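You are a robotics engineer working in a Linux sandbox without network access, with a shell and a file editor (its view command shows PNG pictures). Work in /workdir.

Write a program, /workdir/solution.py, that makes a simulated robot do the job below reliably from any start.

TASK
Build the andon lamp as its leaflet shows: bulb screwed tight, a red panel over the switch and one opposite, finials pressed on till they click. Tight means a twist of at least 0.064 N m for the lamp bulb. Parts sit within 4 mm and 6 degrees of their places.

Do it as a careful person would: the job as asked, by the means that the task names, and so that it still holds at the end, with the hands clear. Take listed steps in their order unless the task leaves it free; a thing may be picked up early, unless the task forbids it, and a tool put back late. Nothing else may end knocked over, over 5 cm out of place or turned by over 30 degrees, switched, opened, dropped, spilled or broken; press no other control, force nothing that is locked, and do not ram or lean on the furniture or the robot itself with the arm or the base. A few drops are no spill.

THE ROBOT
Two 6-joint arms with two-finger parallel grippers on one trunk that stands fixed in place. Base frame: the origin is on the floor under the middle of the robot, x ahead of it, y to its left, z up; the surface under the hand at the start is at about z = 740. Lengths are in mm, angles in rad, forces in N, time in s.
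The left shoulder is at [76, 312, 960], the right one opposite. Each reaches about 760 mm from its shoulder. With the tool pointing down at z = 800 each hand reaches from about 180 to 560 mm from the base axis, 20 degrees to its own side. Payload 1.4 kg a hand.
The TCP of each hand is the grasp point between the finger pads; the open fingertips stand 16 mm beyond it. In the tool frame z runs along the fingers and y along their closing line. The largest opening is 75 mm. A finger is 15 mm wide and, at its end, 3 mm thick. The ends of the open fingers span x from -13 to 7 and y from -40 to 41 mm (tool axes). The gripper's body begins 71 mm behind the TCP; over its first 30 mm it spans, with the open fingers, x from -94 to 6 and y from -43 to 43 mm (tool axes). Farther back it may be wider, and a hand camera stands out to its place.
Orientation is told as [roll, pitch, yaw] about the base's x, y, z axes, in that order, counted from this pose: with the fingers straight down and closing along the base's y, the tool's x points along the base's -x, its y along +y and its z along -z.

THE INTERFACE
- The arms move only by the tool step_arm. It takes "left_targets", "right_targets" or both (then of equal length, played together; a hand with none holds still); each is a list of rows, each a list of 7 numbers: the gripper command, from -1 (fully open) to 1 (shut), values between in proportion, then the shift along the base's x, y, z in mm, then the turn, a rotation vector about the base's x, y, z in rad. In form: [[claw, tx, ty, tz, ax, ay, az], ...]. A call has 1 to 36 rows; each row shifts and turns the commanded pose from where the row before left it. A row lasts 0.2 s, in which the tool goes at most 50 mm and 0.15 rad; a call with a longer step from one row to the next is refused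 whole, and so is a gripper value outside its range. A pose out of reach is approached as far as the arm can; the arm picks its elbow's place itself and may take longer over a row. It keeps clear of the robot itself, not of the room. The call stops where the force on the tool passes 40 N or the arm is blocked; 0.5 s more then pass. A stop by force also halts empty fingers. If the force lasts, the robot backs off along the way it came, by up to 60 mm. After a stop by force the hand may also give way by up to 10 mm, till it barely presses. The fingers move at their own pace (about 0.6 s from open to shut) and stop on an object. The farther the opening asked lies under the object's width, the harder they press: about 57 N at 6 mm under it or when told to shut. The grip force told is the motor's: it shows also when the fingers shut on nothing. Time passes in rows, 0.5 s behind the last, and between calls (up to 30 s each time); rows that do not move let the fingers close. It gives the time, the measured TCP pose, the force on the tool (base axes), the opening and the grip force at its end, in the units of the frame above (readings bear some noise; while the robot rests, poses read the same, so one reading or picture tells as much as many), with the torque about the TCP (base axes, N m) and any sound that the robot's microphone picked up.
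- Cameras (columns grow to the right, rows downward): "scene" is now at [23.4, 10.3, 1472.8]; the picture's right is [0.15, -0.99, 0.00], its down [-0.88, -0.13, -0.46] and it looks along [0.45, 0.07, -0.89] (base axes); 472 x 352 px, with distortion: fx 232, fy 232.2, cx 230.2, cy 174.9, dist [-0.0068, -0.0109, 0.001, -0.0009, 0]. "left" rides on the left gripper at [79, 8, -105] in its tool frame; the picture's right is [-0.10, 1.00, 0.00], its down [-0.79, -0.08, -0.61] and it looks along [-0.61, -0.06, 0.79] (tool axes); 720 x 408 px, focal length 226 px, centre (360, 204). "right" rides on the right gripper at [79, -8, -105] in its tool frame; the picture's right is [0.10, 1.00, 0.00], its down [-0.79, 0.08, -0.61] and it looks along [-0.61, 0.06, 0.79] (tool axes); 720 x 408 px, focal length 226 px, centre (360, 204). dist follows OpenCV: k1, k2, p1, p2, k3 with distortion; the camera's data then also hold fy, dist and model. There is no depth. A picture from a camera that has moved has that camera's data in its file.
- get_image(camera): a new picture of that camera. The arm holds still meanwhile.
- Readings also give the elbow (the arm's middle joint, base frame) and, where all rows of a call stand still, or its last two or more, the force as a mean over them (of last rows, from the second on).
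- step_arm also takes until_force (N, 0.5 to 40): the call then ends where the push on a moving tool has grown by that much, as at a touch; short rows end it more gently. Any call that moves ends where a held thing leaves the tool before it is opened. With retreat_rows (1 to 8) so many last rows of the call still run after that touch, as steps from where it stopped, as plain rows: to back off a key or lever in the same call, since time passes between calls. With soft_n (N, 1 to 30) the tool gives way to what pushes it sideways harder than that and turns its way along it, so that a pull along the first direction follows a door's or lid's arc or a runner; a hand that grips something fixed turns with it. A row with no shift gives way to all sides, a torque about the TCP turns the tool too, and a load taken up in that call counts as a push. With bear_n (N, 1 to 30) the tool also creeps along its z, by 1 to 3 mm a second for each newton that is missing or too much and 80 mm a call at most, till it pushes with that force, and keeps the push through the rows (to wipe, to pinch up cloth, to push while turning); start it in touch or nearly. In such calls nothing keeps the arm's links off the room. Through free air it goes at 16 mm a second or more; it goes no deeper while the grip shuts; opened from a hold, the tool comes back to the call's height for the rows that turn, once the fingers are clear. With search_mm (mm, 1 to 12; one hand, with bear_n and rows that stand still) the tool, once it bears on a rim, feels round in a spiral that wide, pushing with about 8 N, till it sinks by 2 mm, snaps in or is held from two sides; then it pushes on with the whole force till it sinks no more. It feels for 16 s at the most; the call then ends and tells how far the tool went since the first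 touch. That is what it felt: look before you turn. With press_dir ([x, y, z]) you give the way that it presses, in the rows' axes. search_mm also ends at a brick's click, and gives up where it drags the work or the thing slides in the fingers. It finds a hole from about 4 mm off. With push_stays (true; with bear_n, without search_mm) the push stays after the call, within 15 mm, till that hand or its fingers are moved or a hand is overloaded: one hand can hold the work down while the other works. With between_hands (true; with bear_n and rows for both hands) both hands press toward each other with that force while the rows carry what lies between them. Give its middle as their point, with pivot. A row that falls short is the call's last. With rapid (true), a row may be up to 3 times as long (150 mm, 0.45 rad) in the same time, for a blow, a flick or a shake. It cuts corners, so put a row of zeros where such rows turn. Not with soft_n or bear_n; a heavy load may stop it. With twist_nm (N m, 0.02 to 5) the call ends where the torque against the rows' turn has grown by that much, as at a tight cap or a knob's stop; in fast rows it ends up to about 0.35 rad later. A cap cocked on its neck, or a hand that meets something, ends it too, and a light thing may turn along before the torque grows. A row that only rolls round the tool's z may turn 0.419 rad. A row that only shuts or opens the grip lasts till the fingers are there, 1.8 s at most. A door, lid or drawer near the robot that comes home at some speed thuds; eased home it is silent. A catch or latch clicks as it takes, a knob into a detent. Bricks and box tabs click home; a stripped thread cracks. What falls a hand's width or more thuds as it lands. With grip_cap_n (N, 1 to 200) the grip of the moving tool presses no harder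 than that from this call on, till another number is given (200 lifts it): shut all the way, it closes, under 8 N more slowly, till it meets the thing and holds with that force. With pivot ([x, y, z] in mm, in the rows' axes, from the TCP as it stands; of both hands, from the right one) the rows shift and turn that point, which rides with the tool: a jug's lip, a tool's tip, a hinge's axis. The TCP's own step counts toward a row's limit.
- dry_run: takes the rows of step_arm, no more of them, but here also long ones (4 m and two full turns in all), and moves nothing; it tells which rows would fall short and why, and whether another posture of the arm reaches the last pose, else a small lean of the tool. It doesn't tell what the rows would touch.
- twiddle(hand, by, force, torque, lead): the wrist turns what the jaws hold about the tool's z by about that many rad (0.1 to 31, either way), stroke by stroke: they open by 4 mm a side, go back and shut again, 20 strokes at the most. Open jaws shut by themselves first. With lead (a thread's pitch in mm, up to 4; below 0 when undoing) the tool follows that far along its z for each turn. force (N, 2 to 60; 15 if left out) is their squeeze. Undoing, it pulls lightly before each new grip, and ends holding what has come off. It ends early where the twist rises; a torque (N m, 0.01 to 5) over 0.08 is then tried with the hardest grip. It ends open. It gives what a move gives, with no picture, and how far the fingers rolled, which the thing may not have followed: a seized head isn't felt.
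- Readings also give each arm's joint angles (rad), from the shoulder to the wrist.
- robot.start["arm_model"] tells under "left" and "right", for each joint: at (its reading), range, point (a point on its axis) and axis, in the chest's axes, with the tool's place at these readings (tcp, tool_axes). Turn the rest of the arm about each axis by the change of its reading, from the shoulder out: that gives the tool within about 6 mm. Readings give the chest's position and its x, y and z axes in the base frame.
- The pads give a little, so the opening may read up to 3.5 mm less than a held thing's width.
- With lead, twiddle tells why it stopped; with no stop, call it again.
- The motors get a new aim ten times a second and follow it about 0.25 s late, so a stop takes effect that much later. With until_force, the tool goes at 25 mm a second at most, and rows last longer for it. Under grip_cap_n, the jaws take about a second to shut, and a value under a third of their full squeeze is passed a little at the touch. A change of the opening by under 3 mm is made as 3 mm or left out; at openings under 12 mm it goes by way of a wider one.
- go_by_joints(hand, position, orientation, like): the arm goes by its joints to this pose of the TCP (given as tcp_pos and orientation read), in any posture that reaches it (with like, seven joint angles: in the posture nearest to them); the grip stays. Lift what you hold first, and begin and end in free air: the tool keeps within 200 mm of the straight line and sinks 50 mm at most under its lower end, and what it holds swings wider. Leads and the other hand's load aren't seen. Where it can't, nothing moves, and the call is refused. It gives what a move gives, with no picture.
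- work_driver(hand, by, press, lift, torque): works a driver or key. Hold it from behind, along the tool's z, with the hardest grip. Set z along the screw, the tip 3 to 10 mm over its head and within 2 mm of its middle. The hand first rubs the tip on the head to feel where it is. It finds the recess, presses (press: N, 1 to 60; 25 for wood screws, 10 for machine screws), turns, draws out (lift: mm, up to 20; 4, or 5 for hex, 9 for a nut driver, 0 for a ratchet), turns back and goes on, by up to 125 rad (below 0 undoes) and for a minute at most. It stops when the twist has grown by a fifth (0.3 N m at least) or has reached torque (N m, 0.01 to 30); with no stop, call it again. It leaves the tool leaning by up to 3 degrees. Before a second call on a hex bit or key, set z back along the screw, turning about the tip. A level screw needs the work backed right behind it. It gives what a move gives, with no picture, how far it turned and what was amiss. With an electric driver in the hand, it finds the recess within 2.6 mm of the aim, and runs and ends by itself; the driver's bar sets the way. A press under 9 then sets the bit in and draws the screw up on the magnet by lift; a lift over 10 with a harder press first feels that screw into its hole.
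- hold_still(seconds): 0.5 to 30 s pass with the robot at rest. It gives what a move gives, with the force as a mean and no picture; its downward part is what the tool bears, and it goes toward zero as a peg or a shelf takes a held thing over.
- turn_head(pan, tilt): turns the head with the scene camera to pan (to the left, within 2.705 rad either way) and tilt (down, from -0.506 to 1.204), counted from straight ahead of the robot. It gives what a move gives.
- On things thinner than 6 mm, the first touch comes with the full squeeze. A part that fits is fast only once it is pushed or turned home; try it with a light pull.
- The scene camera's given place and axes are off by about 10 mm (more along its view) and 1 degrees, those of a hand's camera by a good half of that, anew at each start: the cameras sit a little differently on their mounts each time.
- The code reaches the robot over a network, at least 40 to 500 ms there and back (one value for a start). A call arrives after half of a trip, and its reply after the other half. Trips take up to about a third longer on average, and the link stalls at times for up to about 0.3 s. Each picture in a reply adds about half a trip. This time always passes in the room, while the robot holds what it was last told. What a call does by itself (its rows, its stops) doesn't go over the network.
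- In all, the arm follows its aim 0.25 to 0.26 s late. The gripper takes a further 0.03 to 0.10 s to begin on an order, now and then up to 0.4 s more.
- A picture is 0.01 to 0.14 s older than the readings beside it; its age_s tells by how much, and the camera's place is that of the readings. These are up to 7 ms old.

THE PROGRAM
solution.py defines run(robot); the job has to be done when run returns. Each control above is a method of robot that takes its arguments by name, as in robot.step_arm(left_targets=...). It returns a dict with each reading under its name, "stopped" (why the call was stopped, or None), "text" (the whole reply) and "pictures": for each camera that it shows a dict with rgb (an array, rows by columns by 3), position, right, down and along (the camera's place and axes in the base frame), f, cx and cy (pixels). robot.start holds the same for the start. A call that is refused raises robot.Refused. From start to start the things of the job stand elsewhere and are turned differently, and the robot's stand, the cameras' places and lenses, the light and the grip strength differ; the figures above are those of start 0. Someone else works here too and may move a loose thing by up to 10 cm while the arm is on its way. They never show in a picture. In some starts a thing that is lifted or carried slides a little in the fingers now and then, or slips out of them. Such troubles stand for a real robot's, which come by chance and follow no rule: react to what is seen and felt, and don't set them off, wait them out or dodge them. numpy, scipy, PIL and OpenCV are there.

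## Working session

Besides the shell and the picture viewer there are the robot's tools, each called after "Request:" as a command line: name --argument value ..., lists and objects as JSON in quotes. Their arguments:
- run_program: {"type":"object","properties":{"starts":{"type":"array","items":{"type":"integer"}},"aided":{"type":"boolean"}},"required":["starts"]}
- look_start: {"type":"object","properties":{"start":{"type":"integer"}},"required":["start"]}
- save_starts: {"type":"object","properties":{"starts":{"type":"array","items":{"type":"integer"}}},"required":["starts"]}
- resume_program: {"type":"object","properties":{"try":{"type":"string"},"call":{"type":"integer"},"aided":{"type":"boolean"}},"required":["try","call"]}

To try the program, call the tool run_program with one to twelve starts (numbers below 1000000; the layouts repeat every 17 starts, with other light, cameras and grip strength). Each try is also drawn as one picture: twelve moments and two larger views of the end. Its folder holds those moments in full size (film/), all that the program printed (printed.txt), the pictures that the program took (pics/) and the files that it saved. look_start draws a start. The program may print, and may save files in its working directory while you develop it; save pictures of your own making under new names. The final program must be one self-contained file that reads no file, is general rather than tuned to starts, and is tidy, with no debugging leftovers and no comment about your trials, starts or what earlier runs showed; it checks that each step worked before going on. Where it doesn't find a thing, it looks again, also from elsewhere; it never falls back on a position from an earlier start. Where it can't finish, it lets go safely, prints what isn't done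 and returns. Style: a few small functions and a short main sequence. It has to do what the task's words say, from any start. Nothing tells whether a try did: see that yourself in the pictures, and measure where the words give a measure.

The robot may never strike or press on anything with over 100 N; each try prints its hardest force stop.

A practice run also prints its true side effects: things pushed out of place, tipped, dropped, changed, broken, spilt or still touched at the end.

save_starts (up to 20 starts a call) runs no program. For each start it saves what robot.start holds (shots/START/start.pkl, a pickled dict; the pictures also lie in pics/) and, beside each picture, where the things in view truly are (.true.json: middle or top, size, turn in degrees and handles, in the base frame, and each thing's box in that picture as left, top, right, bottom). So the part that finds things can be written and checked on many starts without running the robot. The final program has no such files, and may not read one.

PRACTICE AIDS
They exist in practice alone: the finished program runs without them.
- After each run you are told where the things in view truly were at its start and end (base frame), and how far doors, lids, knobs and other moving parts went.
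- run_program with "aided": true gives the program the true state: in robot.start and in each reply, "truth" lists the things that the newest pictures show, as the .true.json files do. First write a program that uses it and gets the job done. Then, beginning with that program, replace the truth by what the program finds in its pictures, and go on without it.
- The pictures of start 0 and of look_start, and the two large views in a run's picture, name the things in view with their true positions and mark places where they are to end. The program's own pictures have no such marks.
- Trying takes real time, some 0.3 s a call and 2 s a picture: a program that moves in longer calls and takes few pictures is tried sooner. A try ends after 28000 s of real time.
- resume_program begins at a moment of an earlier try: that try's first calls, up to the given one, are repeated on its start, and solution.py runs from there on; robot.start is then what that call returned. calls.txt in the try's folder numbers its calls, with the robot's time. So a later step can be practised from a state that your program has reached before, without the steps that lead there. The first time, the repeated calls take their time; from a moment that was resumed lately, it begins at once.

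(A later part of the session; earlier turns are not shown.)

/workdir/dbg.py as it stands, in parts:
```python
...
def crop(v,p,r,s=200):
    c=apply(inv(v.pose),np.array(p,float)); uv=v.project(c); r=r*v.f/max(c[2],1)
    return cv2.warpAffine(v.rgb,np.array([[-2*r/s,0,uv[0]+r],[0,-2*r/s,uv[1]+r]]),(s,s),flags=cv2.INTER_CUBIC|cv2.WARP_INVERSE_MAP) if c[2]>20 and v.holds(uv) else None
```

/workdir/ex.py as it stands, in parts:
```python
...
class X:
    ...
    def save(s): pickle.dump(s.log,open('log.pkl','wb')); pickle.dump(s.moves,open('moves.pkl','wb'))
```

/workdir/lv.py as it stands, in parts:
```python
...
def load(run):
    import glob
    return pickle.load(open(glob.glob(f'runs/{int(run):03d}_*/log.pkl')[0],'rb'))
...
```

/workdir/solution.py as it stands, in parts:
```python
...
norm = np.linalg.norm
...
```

View /workdir/runs/040_start162/film.png

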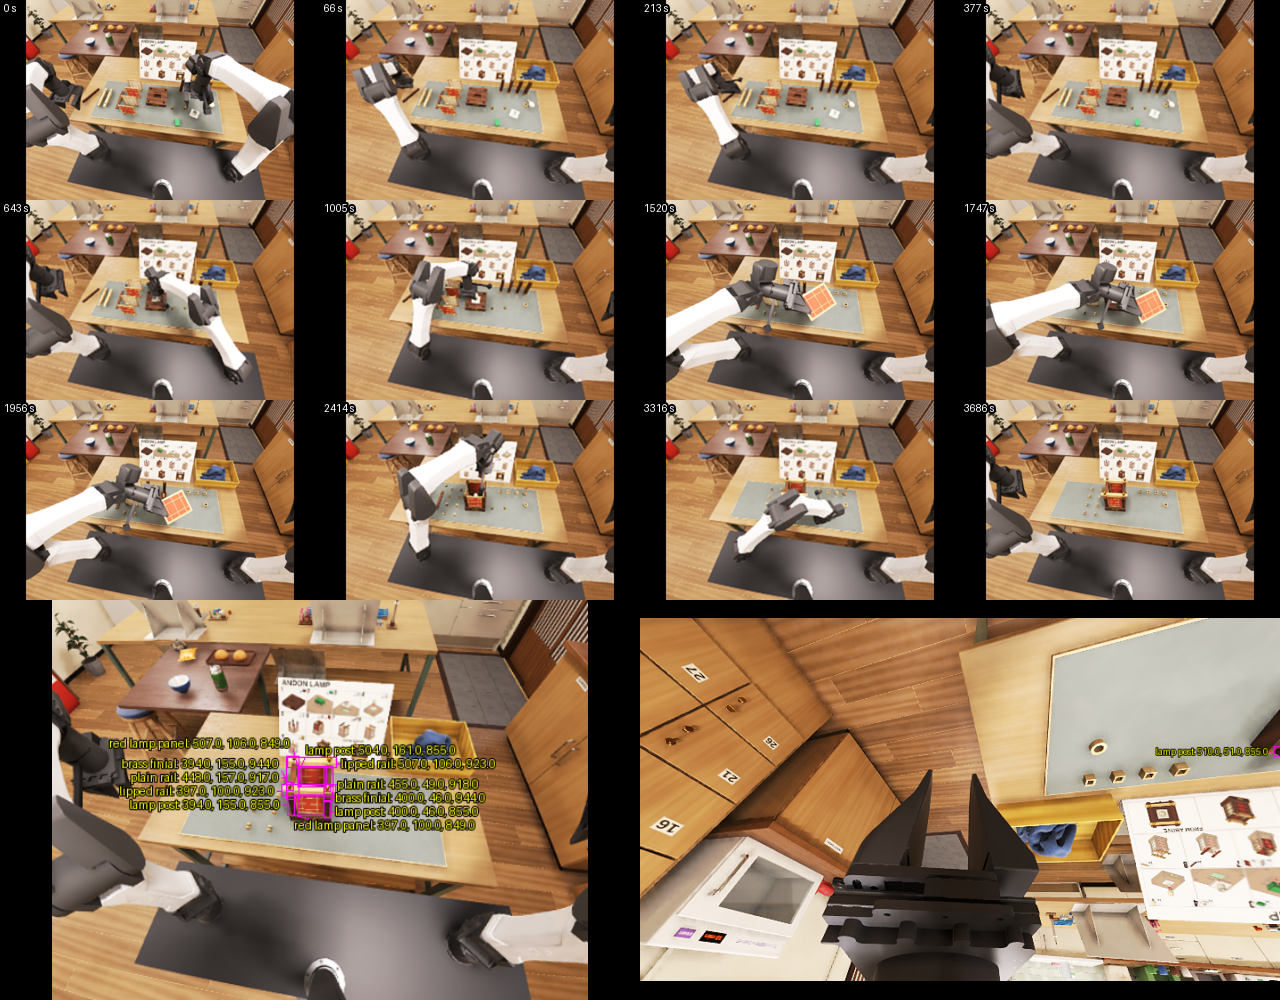

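```bash
cd /workdir && sed -n 2280,2440p solution.py && python - <<'E'
import glob, numpy as np
from PIL import Image, ImageDraw
C={162:(252,190),163:(770,155),164:(1322,160),165:(288,465),166:(812,465),167:(1358,505),168:(250,745),169:(792,755),170:(1345,720),171:(287,1040),172:(782,1015),174:(1296,1058)}
W=Image.new('RGB',(400*4,440*3))
for k,(s,(u,v)) in enumerate(C.items()):
    u=(u-532*(k%3))/1.4+130; v=(v-294*(k//3))/1.4+50
    im=Image.open(sorted(glob.glob(f'runs/040_start{s}/film/*.png'))[-1]).convert('RGB').crop((int(u-50),int(v-57),int(u+50),int(v+53))).resize((400,440),Image.LANCZOS)
    ImageDraw.Draw(im).text((4,4),str(s),fill='blue'); W.paste(im,(400*(k%4),440*(k//4)))
W.save('v/ends_big.png')
E
```

```text
    let_go(arm, move.hold)
    check_seat(bench, arm, seat, part)


# ---------------------------------------------------------------- pressing a finial on

def is_fast(bench, seat):
    """Whether the part in a seat is made fast; for a finial, the last snap or pop that was heard tells."""
    for arm in bench.arms:
        sounds, arm.heard = re.findall("snap|pop", arm.heard), ""
        if sounds and seat.kind == "finial":
            seat.fast = sounds[-1] == "snap"
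    return seat.fast


def pressing_move(bench, finial):
    """A pinch low on a finial in which an arm can press hard."""
    options = []
    for arm in bench.arms:
        holds = grasps("finial")[grasps("finial")["middle"][:, 2] < 0]
        q, reach = arm.angles(finial.pose @ holds["tool"])
        holds = holds[reach > 0]
        holds["price"] += (38 - arm.strength(q[reach > 0])).clip(0)
        options += [(arm, holds)] * bool(len(holds))
    return best_move(bench, finial, options, finial.pose[None], 0)


def bear_down(arm, tool, foot, last, push, sway=0.0):
    """Goes over from one downward push to another, swaying sideways by some newtons; gives the push that is kept.

    None is kept if the robot has dropped an aim that led too far.
    """
    sunk = (arm.tool - tool)[2, 3] * Z
    sways = [(2, sunk, STILL, sway * way - push * Z) for way in (X, Y, -X, -Y, STILL) if sway]
    arm.feel(tool, foot, [(0, sunk, STILL, -last * Z), (5 + int(abs(push - last) / 3), sunk, STILL, -push * Z)] + sways)
    if arm.force[2] > push - 14:
        return push
    arm.aim = arm.q
    return 0


def press_finial(bench, seat):
    """Pinches a finial that sits on its pin, and presses ever harder till it snaps on.

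    One that is too stiff for the arms at this post is given up for another.
    """
    if seat.presses > 1 and any(part.kind == "finial" and part not in seat.spurned for part in bench.loose()):
        return seat.spurn()
    move = pressing_move(bench, seat.part)
    arm, _ = move.arm, grip(bench, move)
    tool, foot, push, again = arm.tool, foot_of(seat.part, seat.part.pose), 0, min(seat.presses, 2)
    bench.lamp_cover, seat.presses = bench.lamp_cover + np.diag(NUDGED ** 2), seat.presses + 1
    try:
        for harder in np.linspace(6, arm.strength(arm.q[None])[0].clip(12, 32) + 1.5 * again, 10):
            if not is_fast(bench, seat) and norm(gap(tool, arm.tool)[:3]) < 20:
                push = bear_down(arm, tool, foot, push, harder, 1.5 * again)
        if push > 26:
            push = bear_down(arm, tool, foot, push, push - 3)
        if push:
            bear_down(arm, tool, foot, push, 3)
    finally:
        let_go(arm, move.hold)
    if not is_fast(bench, seat):
        arm.balked.append(arm.angles(tool)[0])
        raise Setback("the finial does not snap on")


# ---------------------------------------------------------------- screwing the bulb in

BULB_WIDTH, BULB_SQUEEZE, BULB_TWIST, PITCH, BULB_DOWN = 32, 12, 0.1, 2.7, RECESS_FLOOR + 41


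def longest_stroke(bench, middle):
    """The arm that can turn farthest round the bulb, the pose at which it begins, and the angle."""
    angles, strokes = np.linspace(0, -4 * np.pi, 145), []
    obstacles = bench.obstacles(thing for thing in bench.things if thing.kind == "bulb")
    for arm, tilt in itertools.product(bench.arms, np.linspace(-0.9, 0.9, 9)):
        tools = pose(middle) @ spin(2, angles) @ spin(1, tilt) @ TOOL_DOWN @ slid(-8, Z)
        q, reach = arm.angles(np.stack([tools, tools @ slid(-45, Z)]))
        room = arm_clearance(arm, q[0], obstacles, BULB_WIDTH + SPARE)
        good = (reach[0] > 0.06) & (room > 4) & np.r_[True, abs(np.diff(q[0], axis=0)).max(1) < 0.3]
        for first in np.flatnonzero(good[:72] & (reach[1, :72] > 0.02)):
            count = np.r_[good[first:first + 28], False].argmin()
            worth = -angles[count - 1] - abs(tilt) + 2 * reach[0, first:first + count].min().clip(None, 0.2)
            strokes.append((worth, arm, tools[first], -angles[count - 1]))
    if not strokes:
        raise Setback("no hand can turn the bulb")
    return max(strokes, key=lambda stroke: stroke[0])[1:]


def turn_stroke(arm, tool, middle, angle):
    """Turns the bulb by one stroke, pressing it down meanwhile; tells how far, and whether the twist stopped it."""
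    rows, push, tight = 4 + int(angle / 0.1), -6 * Z, False
    arm.set_fingers(0, grip_cap_n=BULB_SQUEEZE)
    try:
        if abs(arm.width - BULB_WIDTH) > 4:
            raise Setback("the fingers missed the bulb")
        arm.feel(tool, middle, [(0, STILL, STILL, STILL), (4, STILL, STILL, push)])
        arm.feel(tool, middle, [(0, STILL, STILL, push), (rows, STILL, -angle * Z, push)], twist_nm=BULB_TWIST)
        arm.feel(tool, middle, [(0, STILL, -angle * Z, push), (4, STILL, -angle * Z, -Z)])
    except Setback:
        tight = "torque grew" in (arm.reply["stopped"] or "")
        if not tight:
            raise
    finally:
        arm.set_fingers(BULB_WIDTH + SPARE + 6)
    arm.move([arm.aim])
    turned = (1 - gap(tool, arm.tool)[5]) % (2 * np.pi) - 1
    arm.feel(tool, middle, [(0, STILL, -turned * Z, STILL), (5 + int(turned / 0.13), STILL, STILL, STILL),
                            (5, STILL, STILL, STILL)])
    return turned, tight


def screw_bulb(bench, seat):
    """Screws the bulb in by strokes, till it is down its thread and the twist has stopped two strokes running."""
    bulb = seat.part
    arm, tool, angle = longest_stroke(bench, apply(bulb.pose, 7 * Z))
    tool, stops = pose(-bulb.pose[:3, 3]) @ tool, 0
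    arm.claw = claw_for(BULB_WIDTH + SPARE)
    bench.travel(arm, arm.reachable(pose(bulb.pose[:3, 3]) @ tool @ slid(-45, Z)))
    if bench.look(arm).lamp_amiss:
        raise Setback("the lamp is not where it was")
    arm.glide(pose(bulb.pose[:3, 3]) @ tool, shake=True)
    try:
        for _ in range(int(30 / angle) + 3):
            turned, tight = turn_stroke(arm, pose(bulb.pose[:3, 3]) @ tool, apply(bulb.pose, 7 * Z), angle)
            sunk = min(turned * PITCH / (2 * np.pi), bulb.pose[2, 3] - BULB_DOWN)
            bulb.pose, stops = raised(bulb.pose, -sunk), (stops + 1) * tight
            bench.lamp_cover = bench.lamp_cover + np.diag(NUDGED ** 2)
            bench.look(arm)
            seat.fast = stops > 1 and turned < 0.5 and bulb.pose[2, 3] < BULB_DOWN + PITCH
            if seat.fast:
                return
    finally:
        bulb.doubted = not seat.fast
        arm.glide(pose(bulb.pose[:3, 3]) @ tool @ slid(-45, Z))
    raise Setback("the bulb does not get tight")


# ---------------------------------------------------------------- the steps of the job

FINISHED_LAMP = Shape(box("dark", 150, 150, (0, 200)))
EASY_REACH, MOST_DRAWN, HARD_TO_TAKE = 437, 38, 10


def carry(bench, move, seat=None):
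    """Carries a move out; a held part for which no move is found time and again is laid down anyhow."""
    held = bench.held()
    if move.cost == np.inf and held:
        held.balks += 3
        move = way_down(bench, held) if held.balks > 12 else move
    if move.cost == np.inf:
        raise Setback("no hand finds a way to do it")
    if not held:
        take(bench, move)
    if move.rest is None:
        put_in(bench, seat, move)
    else:
        (put_down if move.next_hold is None else regrip)(bench, move)
```

View /workdir/v/ends_big.png

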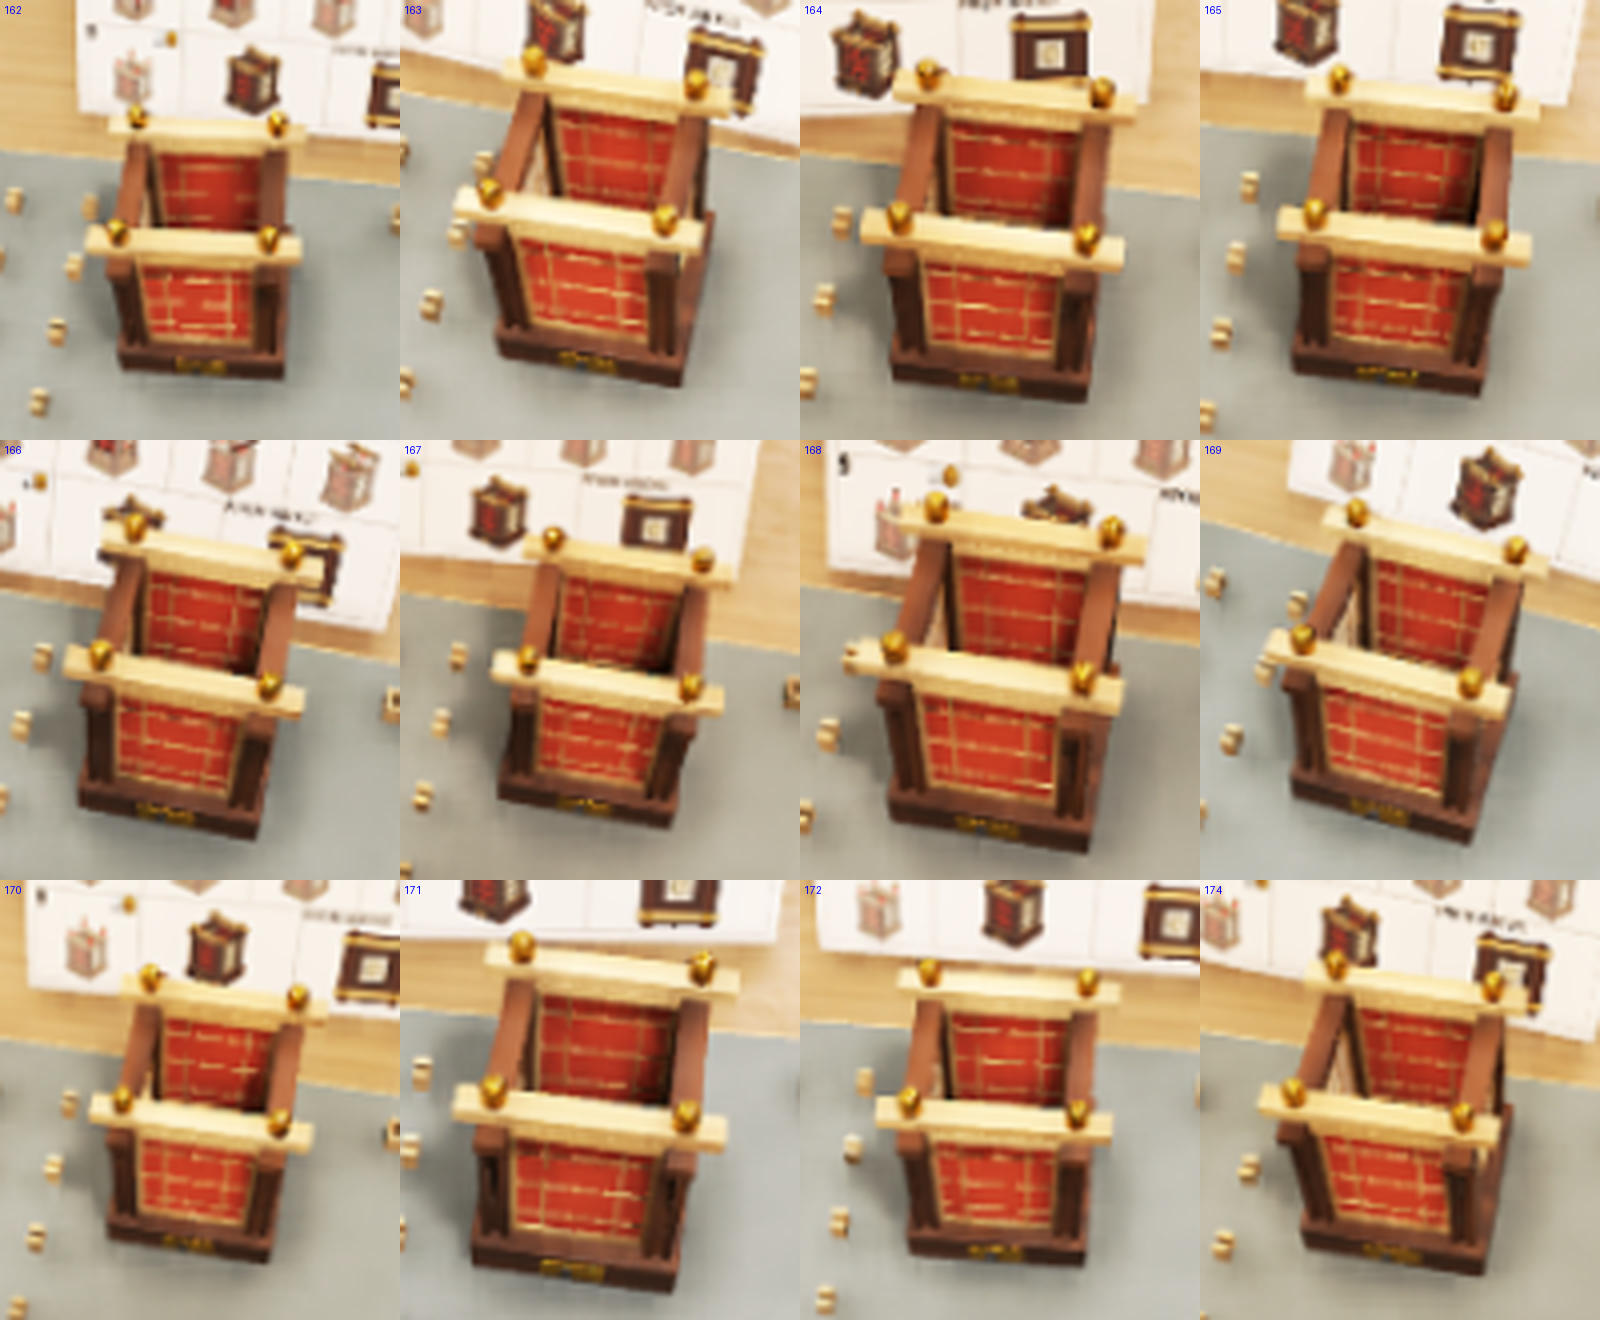

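```bash
cd /workdir && for s in 162 163 164 165 166 167 168 169 170 171 172 174; do cmp solution.py runs/040_start$s/solution.py || echo differs $s; done; cat runs/040_start166/pics/690_right.json | tr -d ' \n' | cut -c1-600; echo; cat runs/040_start1{62,63,64,65,66,67,68,69,70,71,72,74}/printed.txt | sed 's/.*: //' | sed -E 's/the (red panel|cream panel|plain rail|lipped rail|post|holder|bulb|finial) (does not go in|is not where it was)/PART \2/' | sort | uniq -c | sort -rn
python - <<'E'
import glob, json, numpy as np
from PIL import Image, ImageDraw
# the last hand pictures that look steeply down from above the lamp
W=Image.new('RGB',(540*3,306*4))
for r,s in enumerate((162,165,167,171)):
    fs=sorted(glob.glob(f'runs/040_start{s}/pics/*_left.json')+glob.glob(f'runs/040_start{s}/pics/*_right.json'),key=lambda f:int(f.split('/')[-1].split('_')[0]))
    good=[]
    for f in fs[int(len(fs)*0.3):]:
        j=json.load(open(f)); p=np.array(j['position']); a=np.array(j['along'])
        d=np.array([450,70,822.])-p
        if d@a/np.linalg.norm(d)>0.75: good.append((np.hypot(*d[:2])/abs(d[2]),f))
    good.sort()
    for c,(w,f) in enumerate(good[:9:3]):
        im=Image.open(f[:-5]+'.png').convert('RGB').resize((540,306)); ImageDraw.Draw(im).text((4,4),f'{s} {f.split("/")[-1]} of {fs[-1].split("/")[-1]}',fill='blue'); W.paste(im,(540*c,306*r))
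W.save('v/bulbs.png')
E
```

```text
{"position":[397.1,-143.2,1050.4],"right":[-0.9935,-0.0986,-0.056],"down":[-0.0916,0.4082,0.9083],"along":[-0.0667,0.9076,-0.4146],"f":226.4,"cx":360.0,"cy":204.0,"age_s":0.05}

     39 PART does not go in.
     16 PART is not where it was.
      3 the finial does not snap on.
      2 the fingers do not get round the finial.
      2 it fell short.
      1 the lamp is not where it was.
      1 the bulb does not sit in its seat.
```

View /workdir/v/bulbs.png

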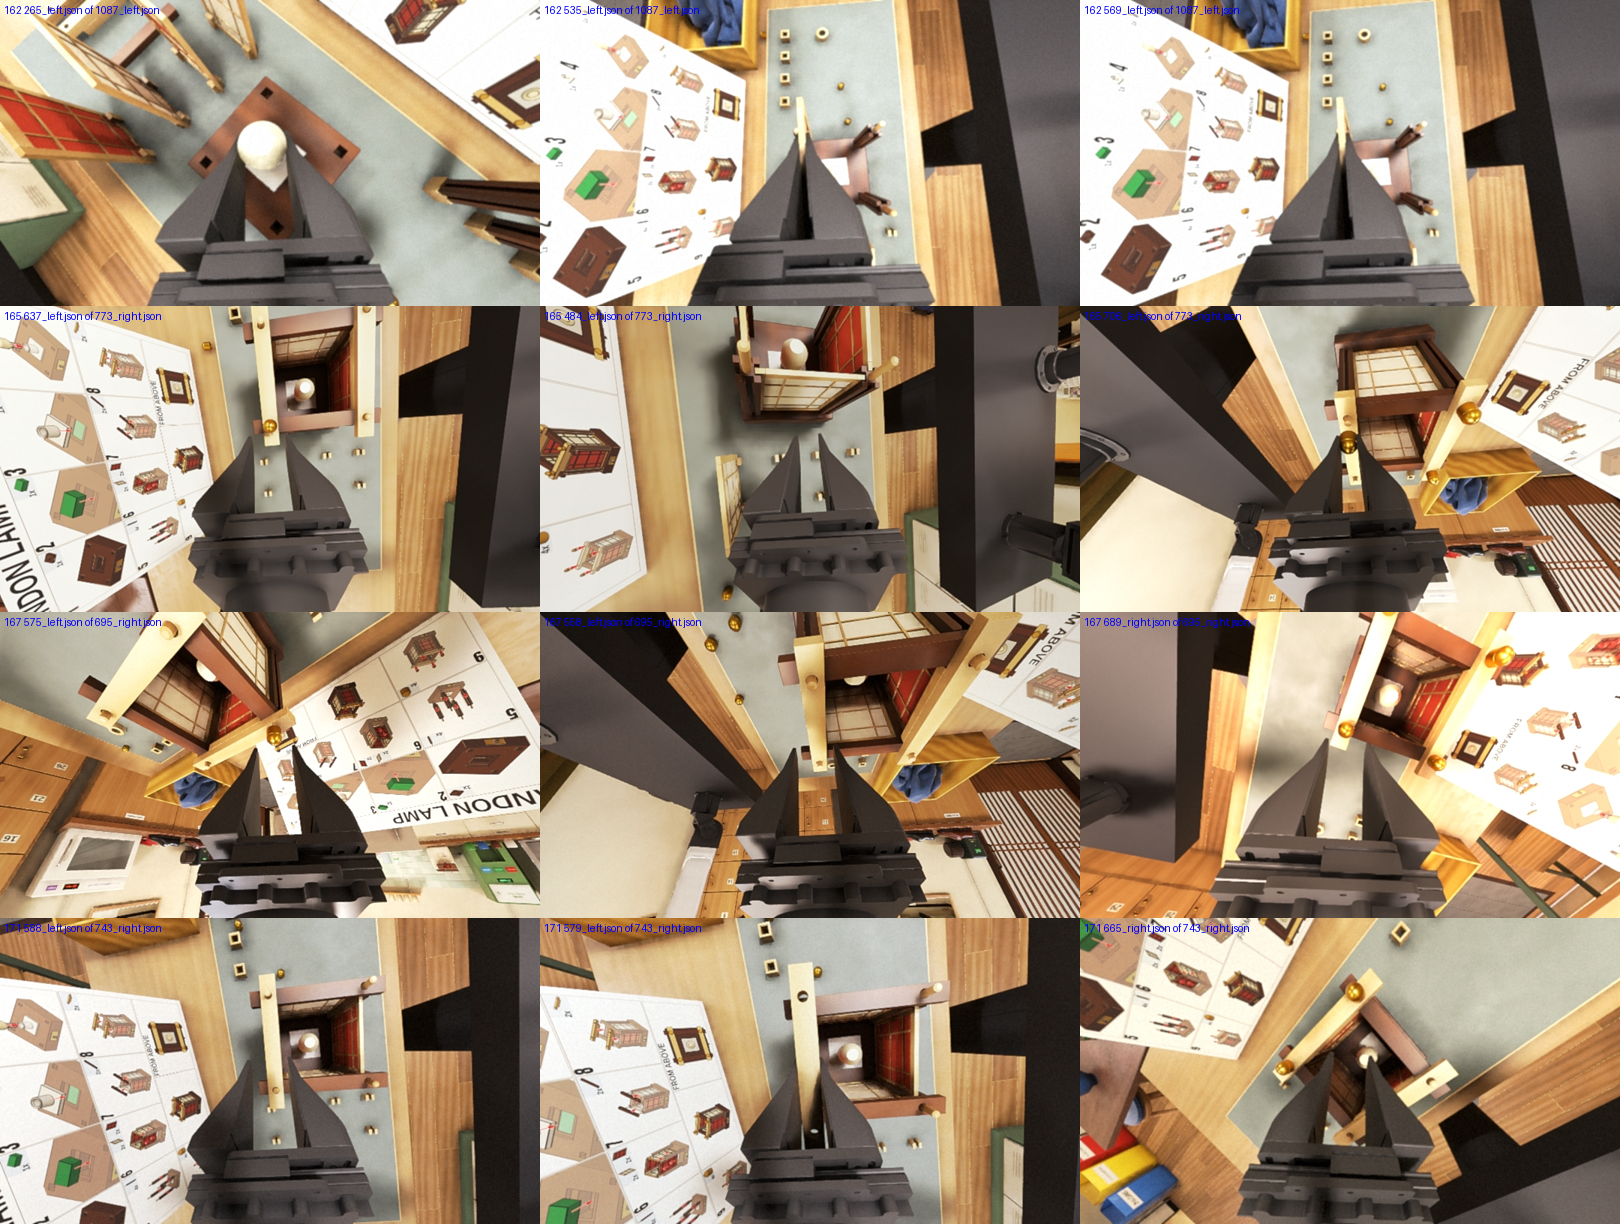

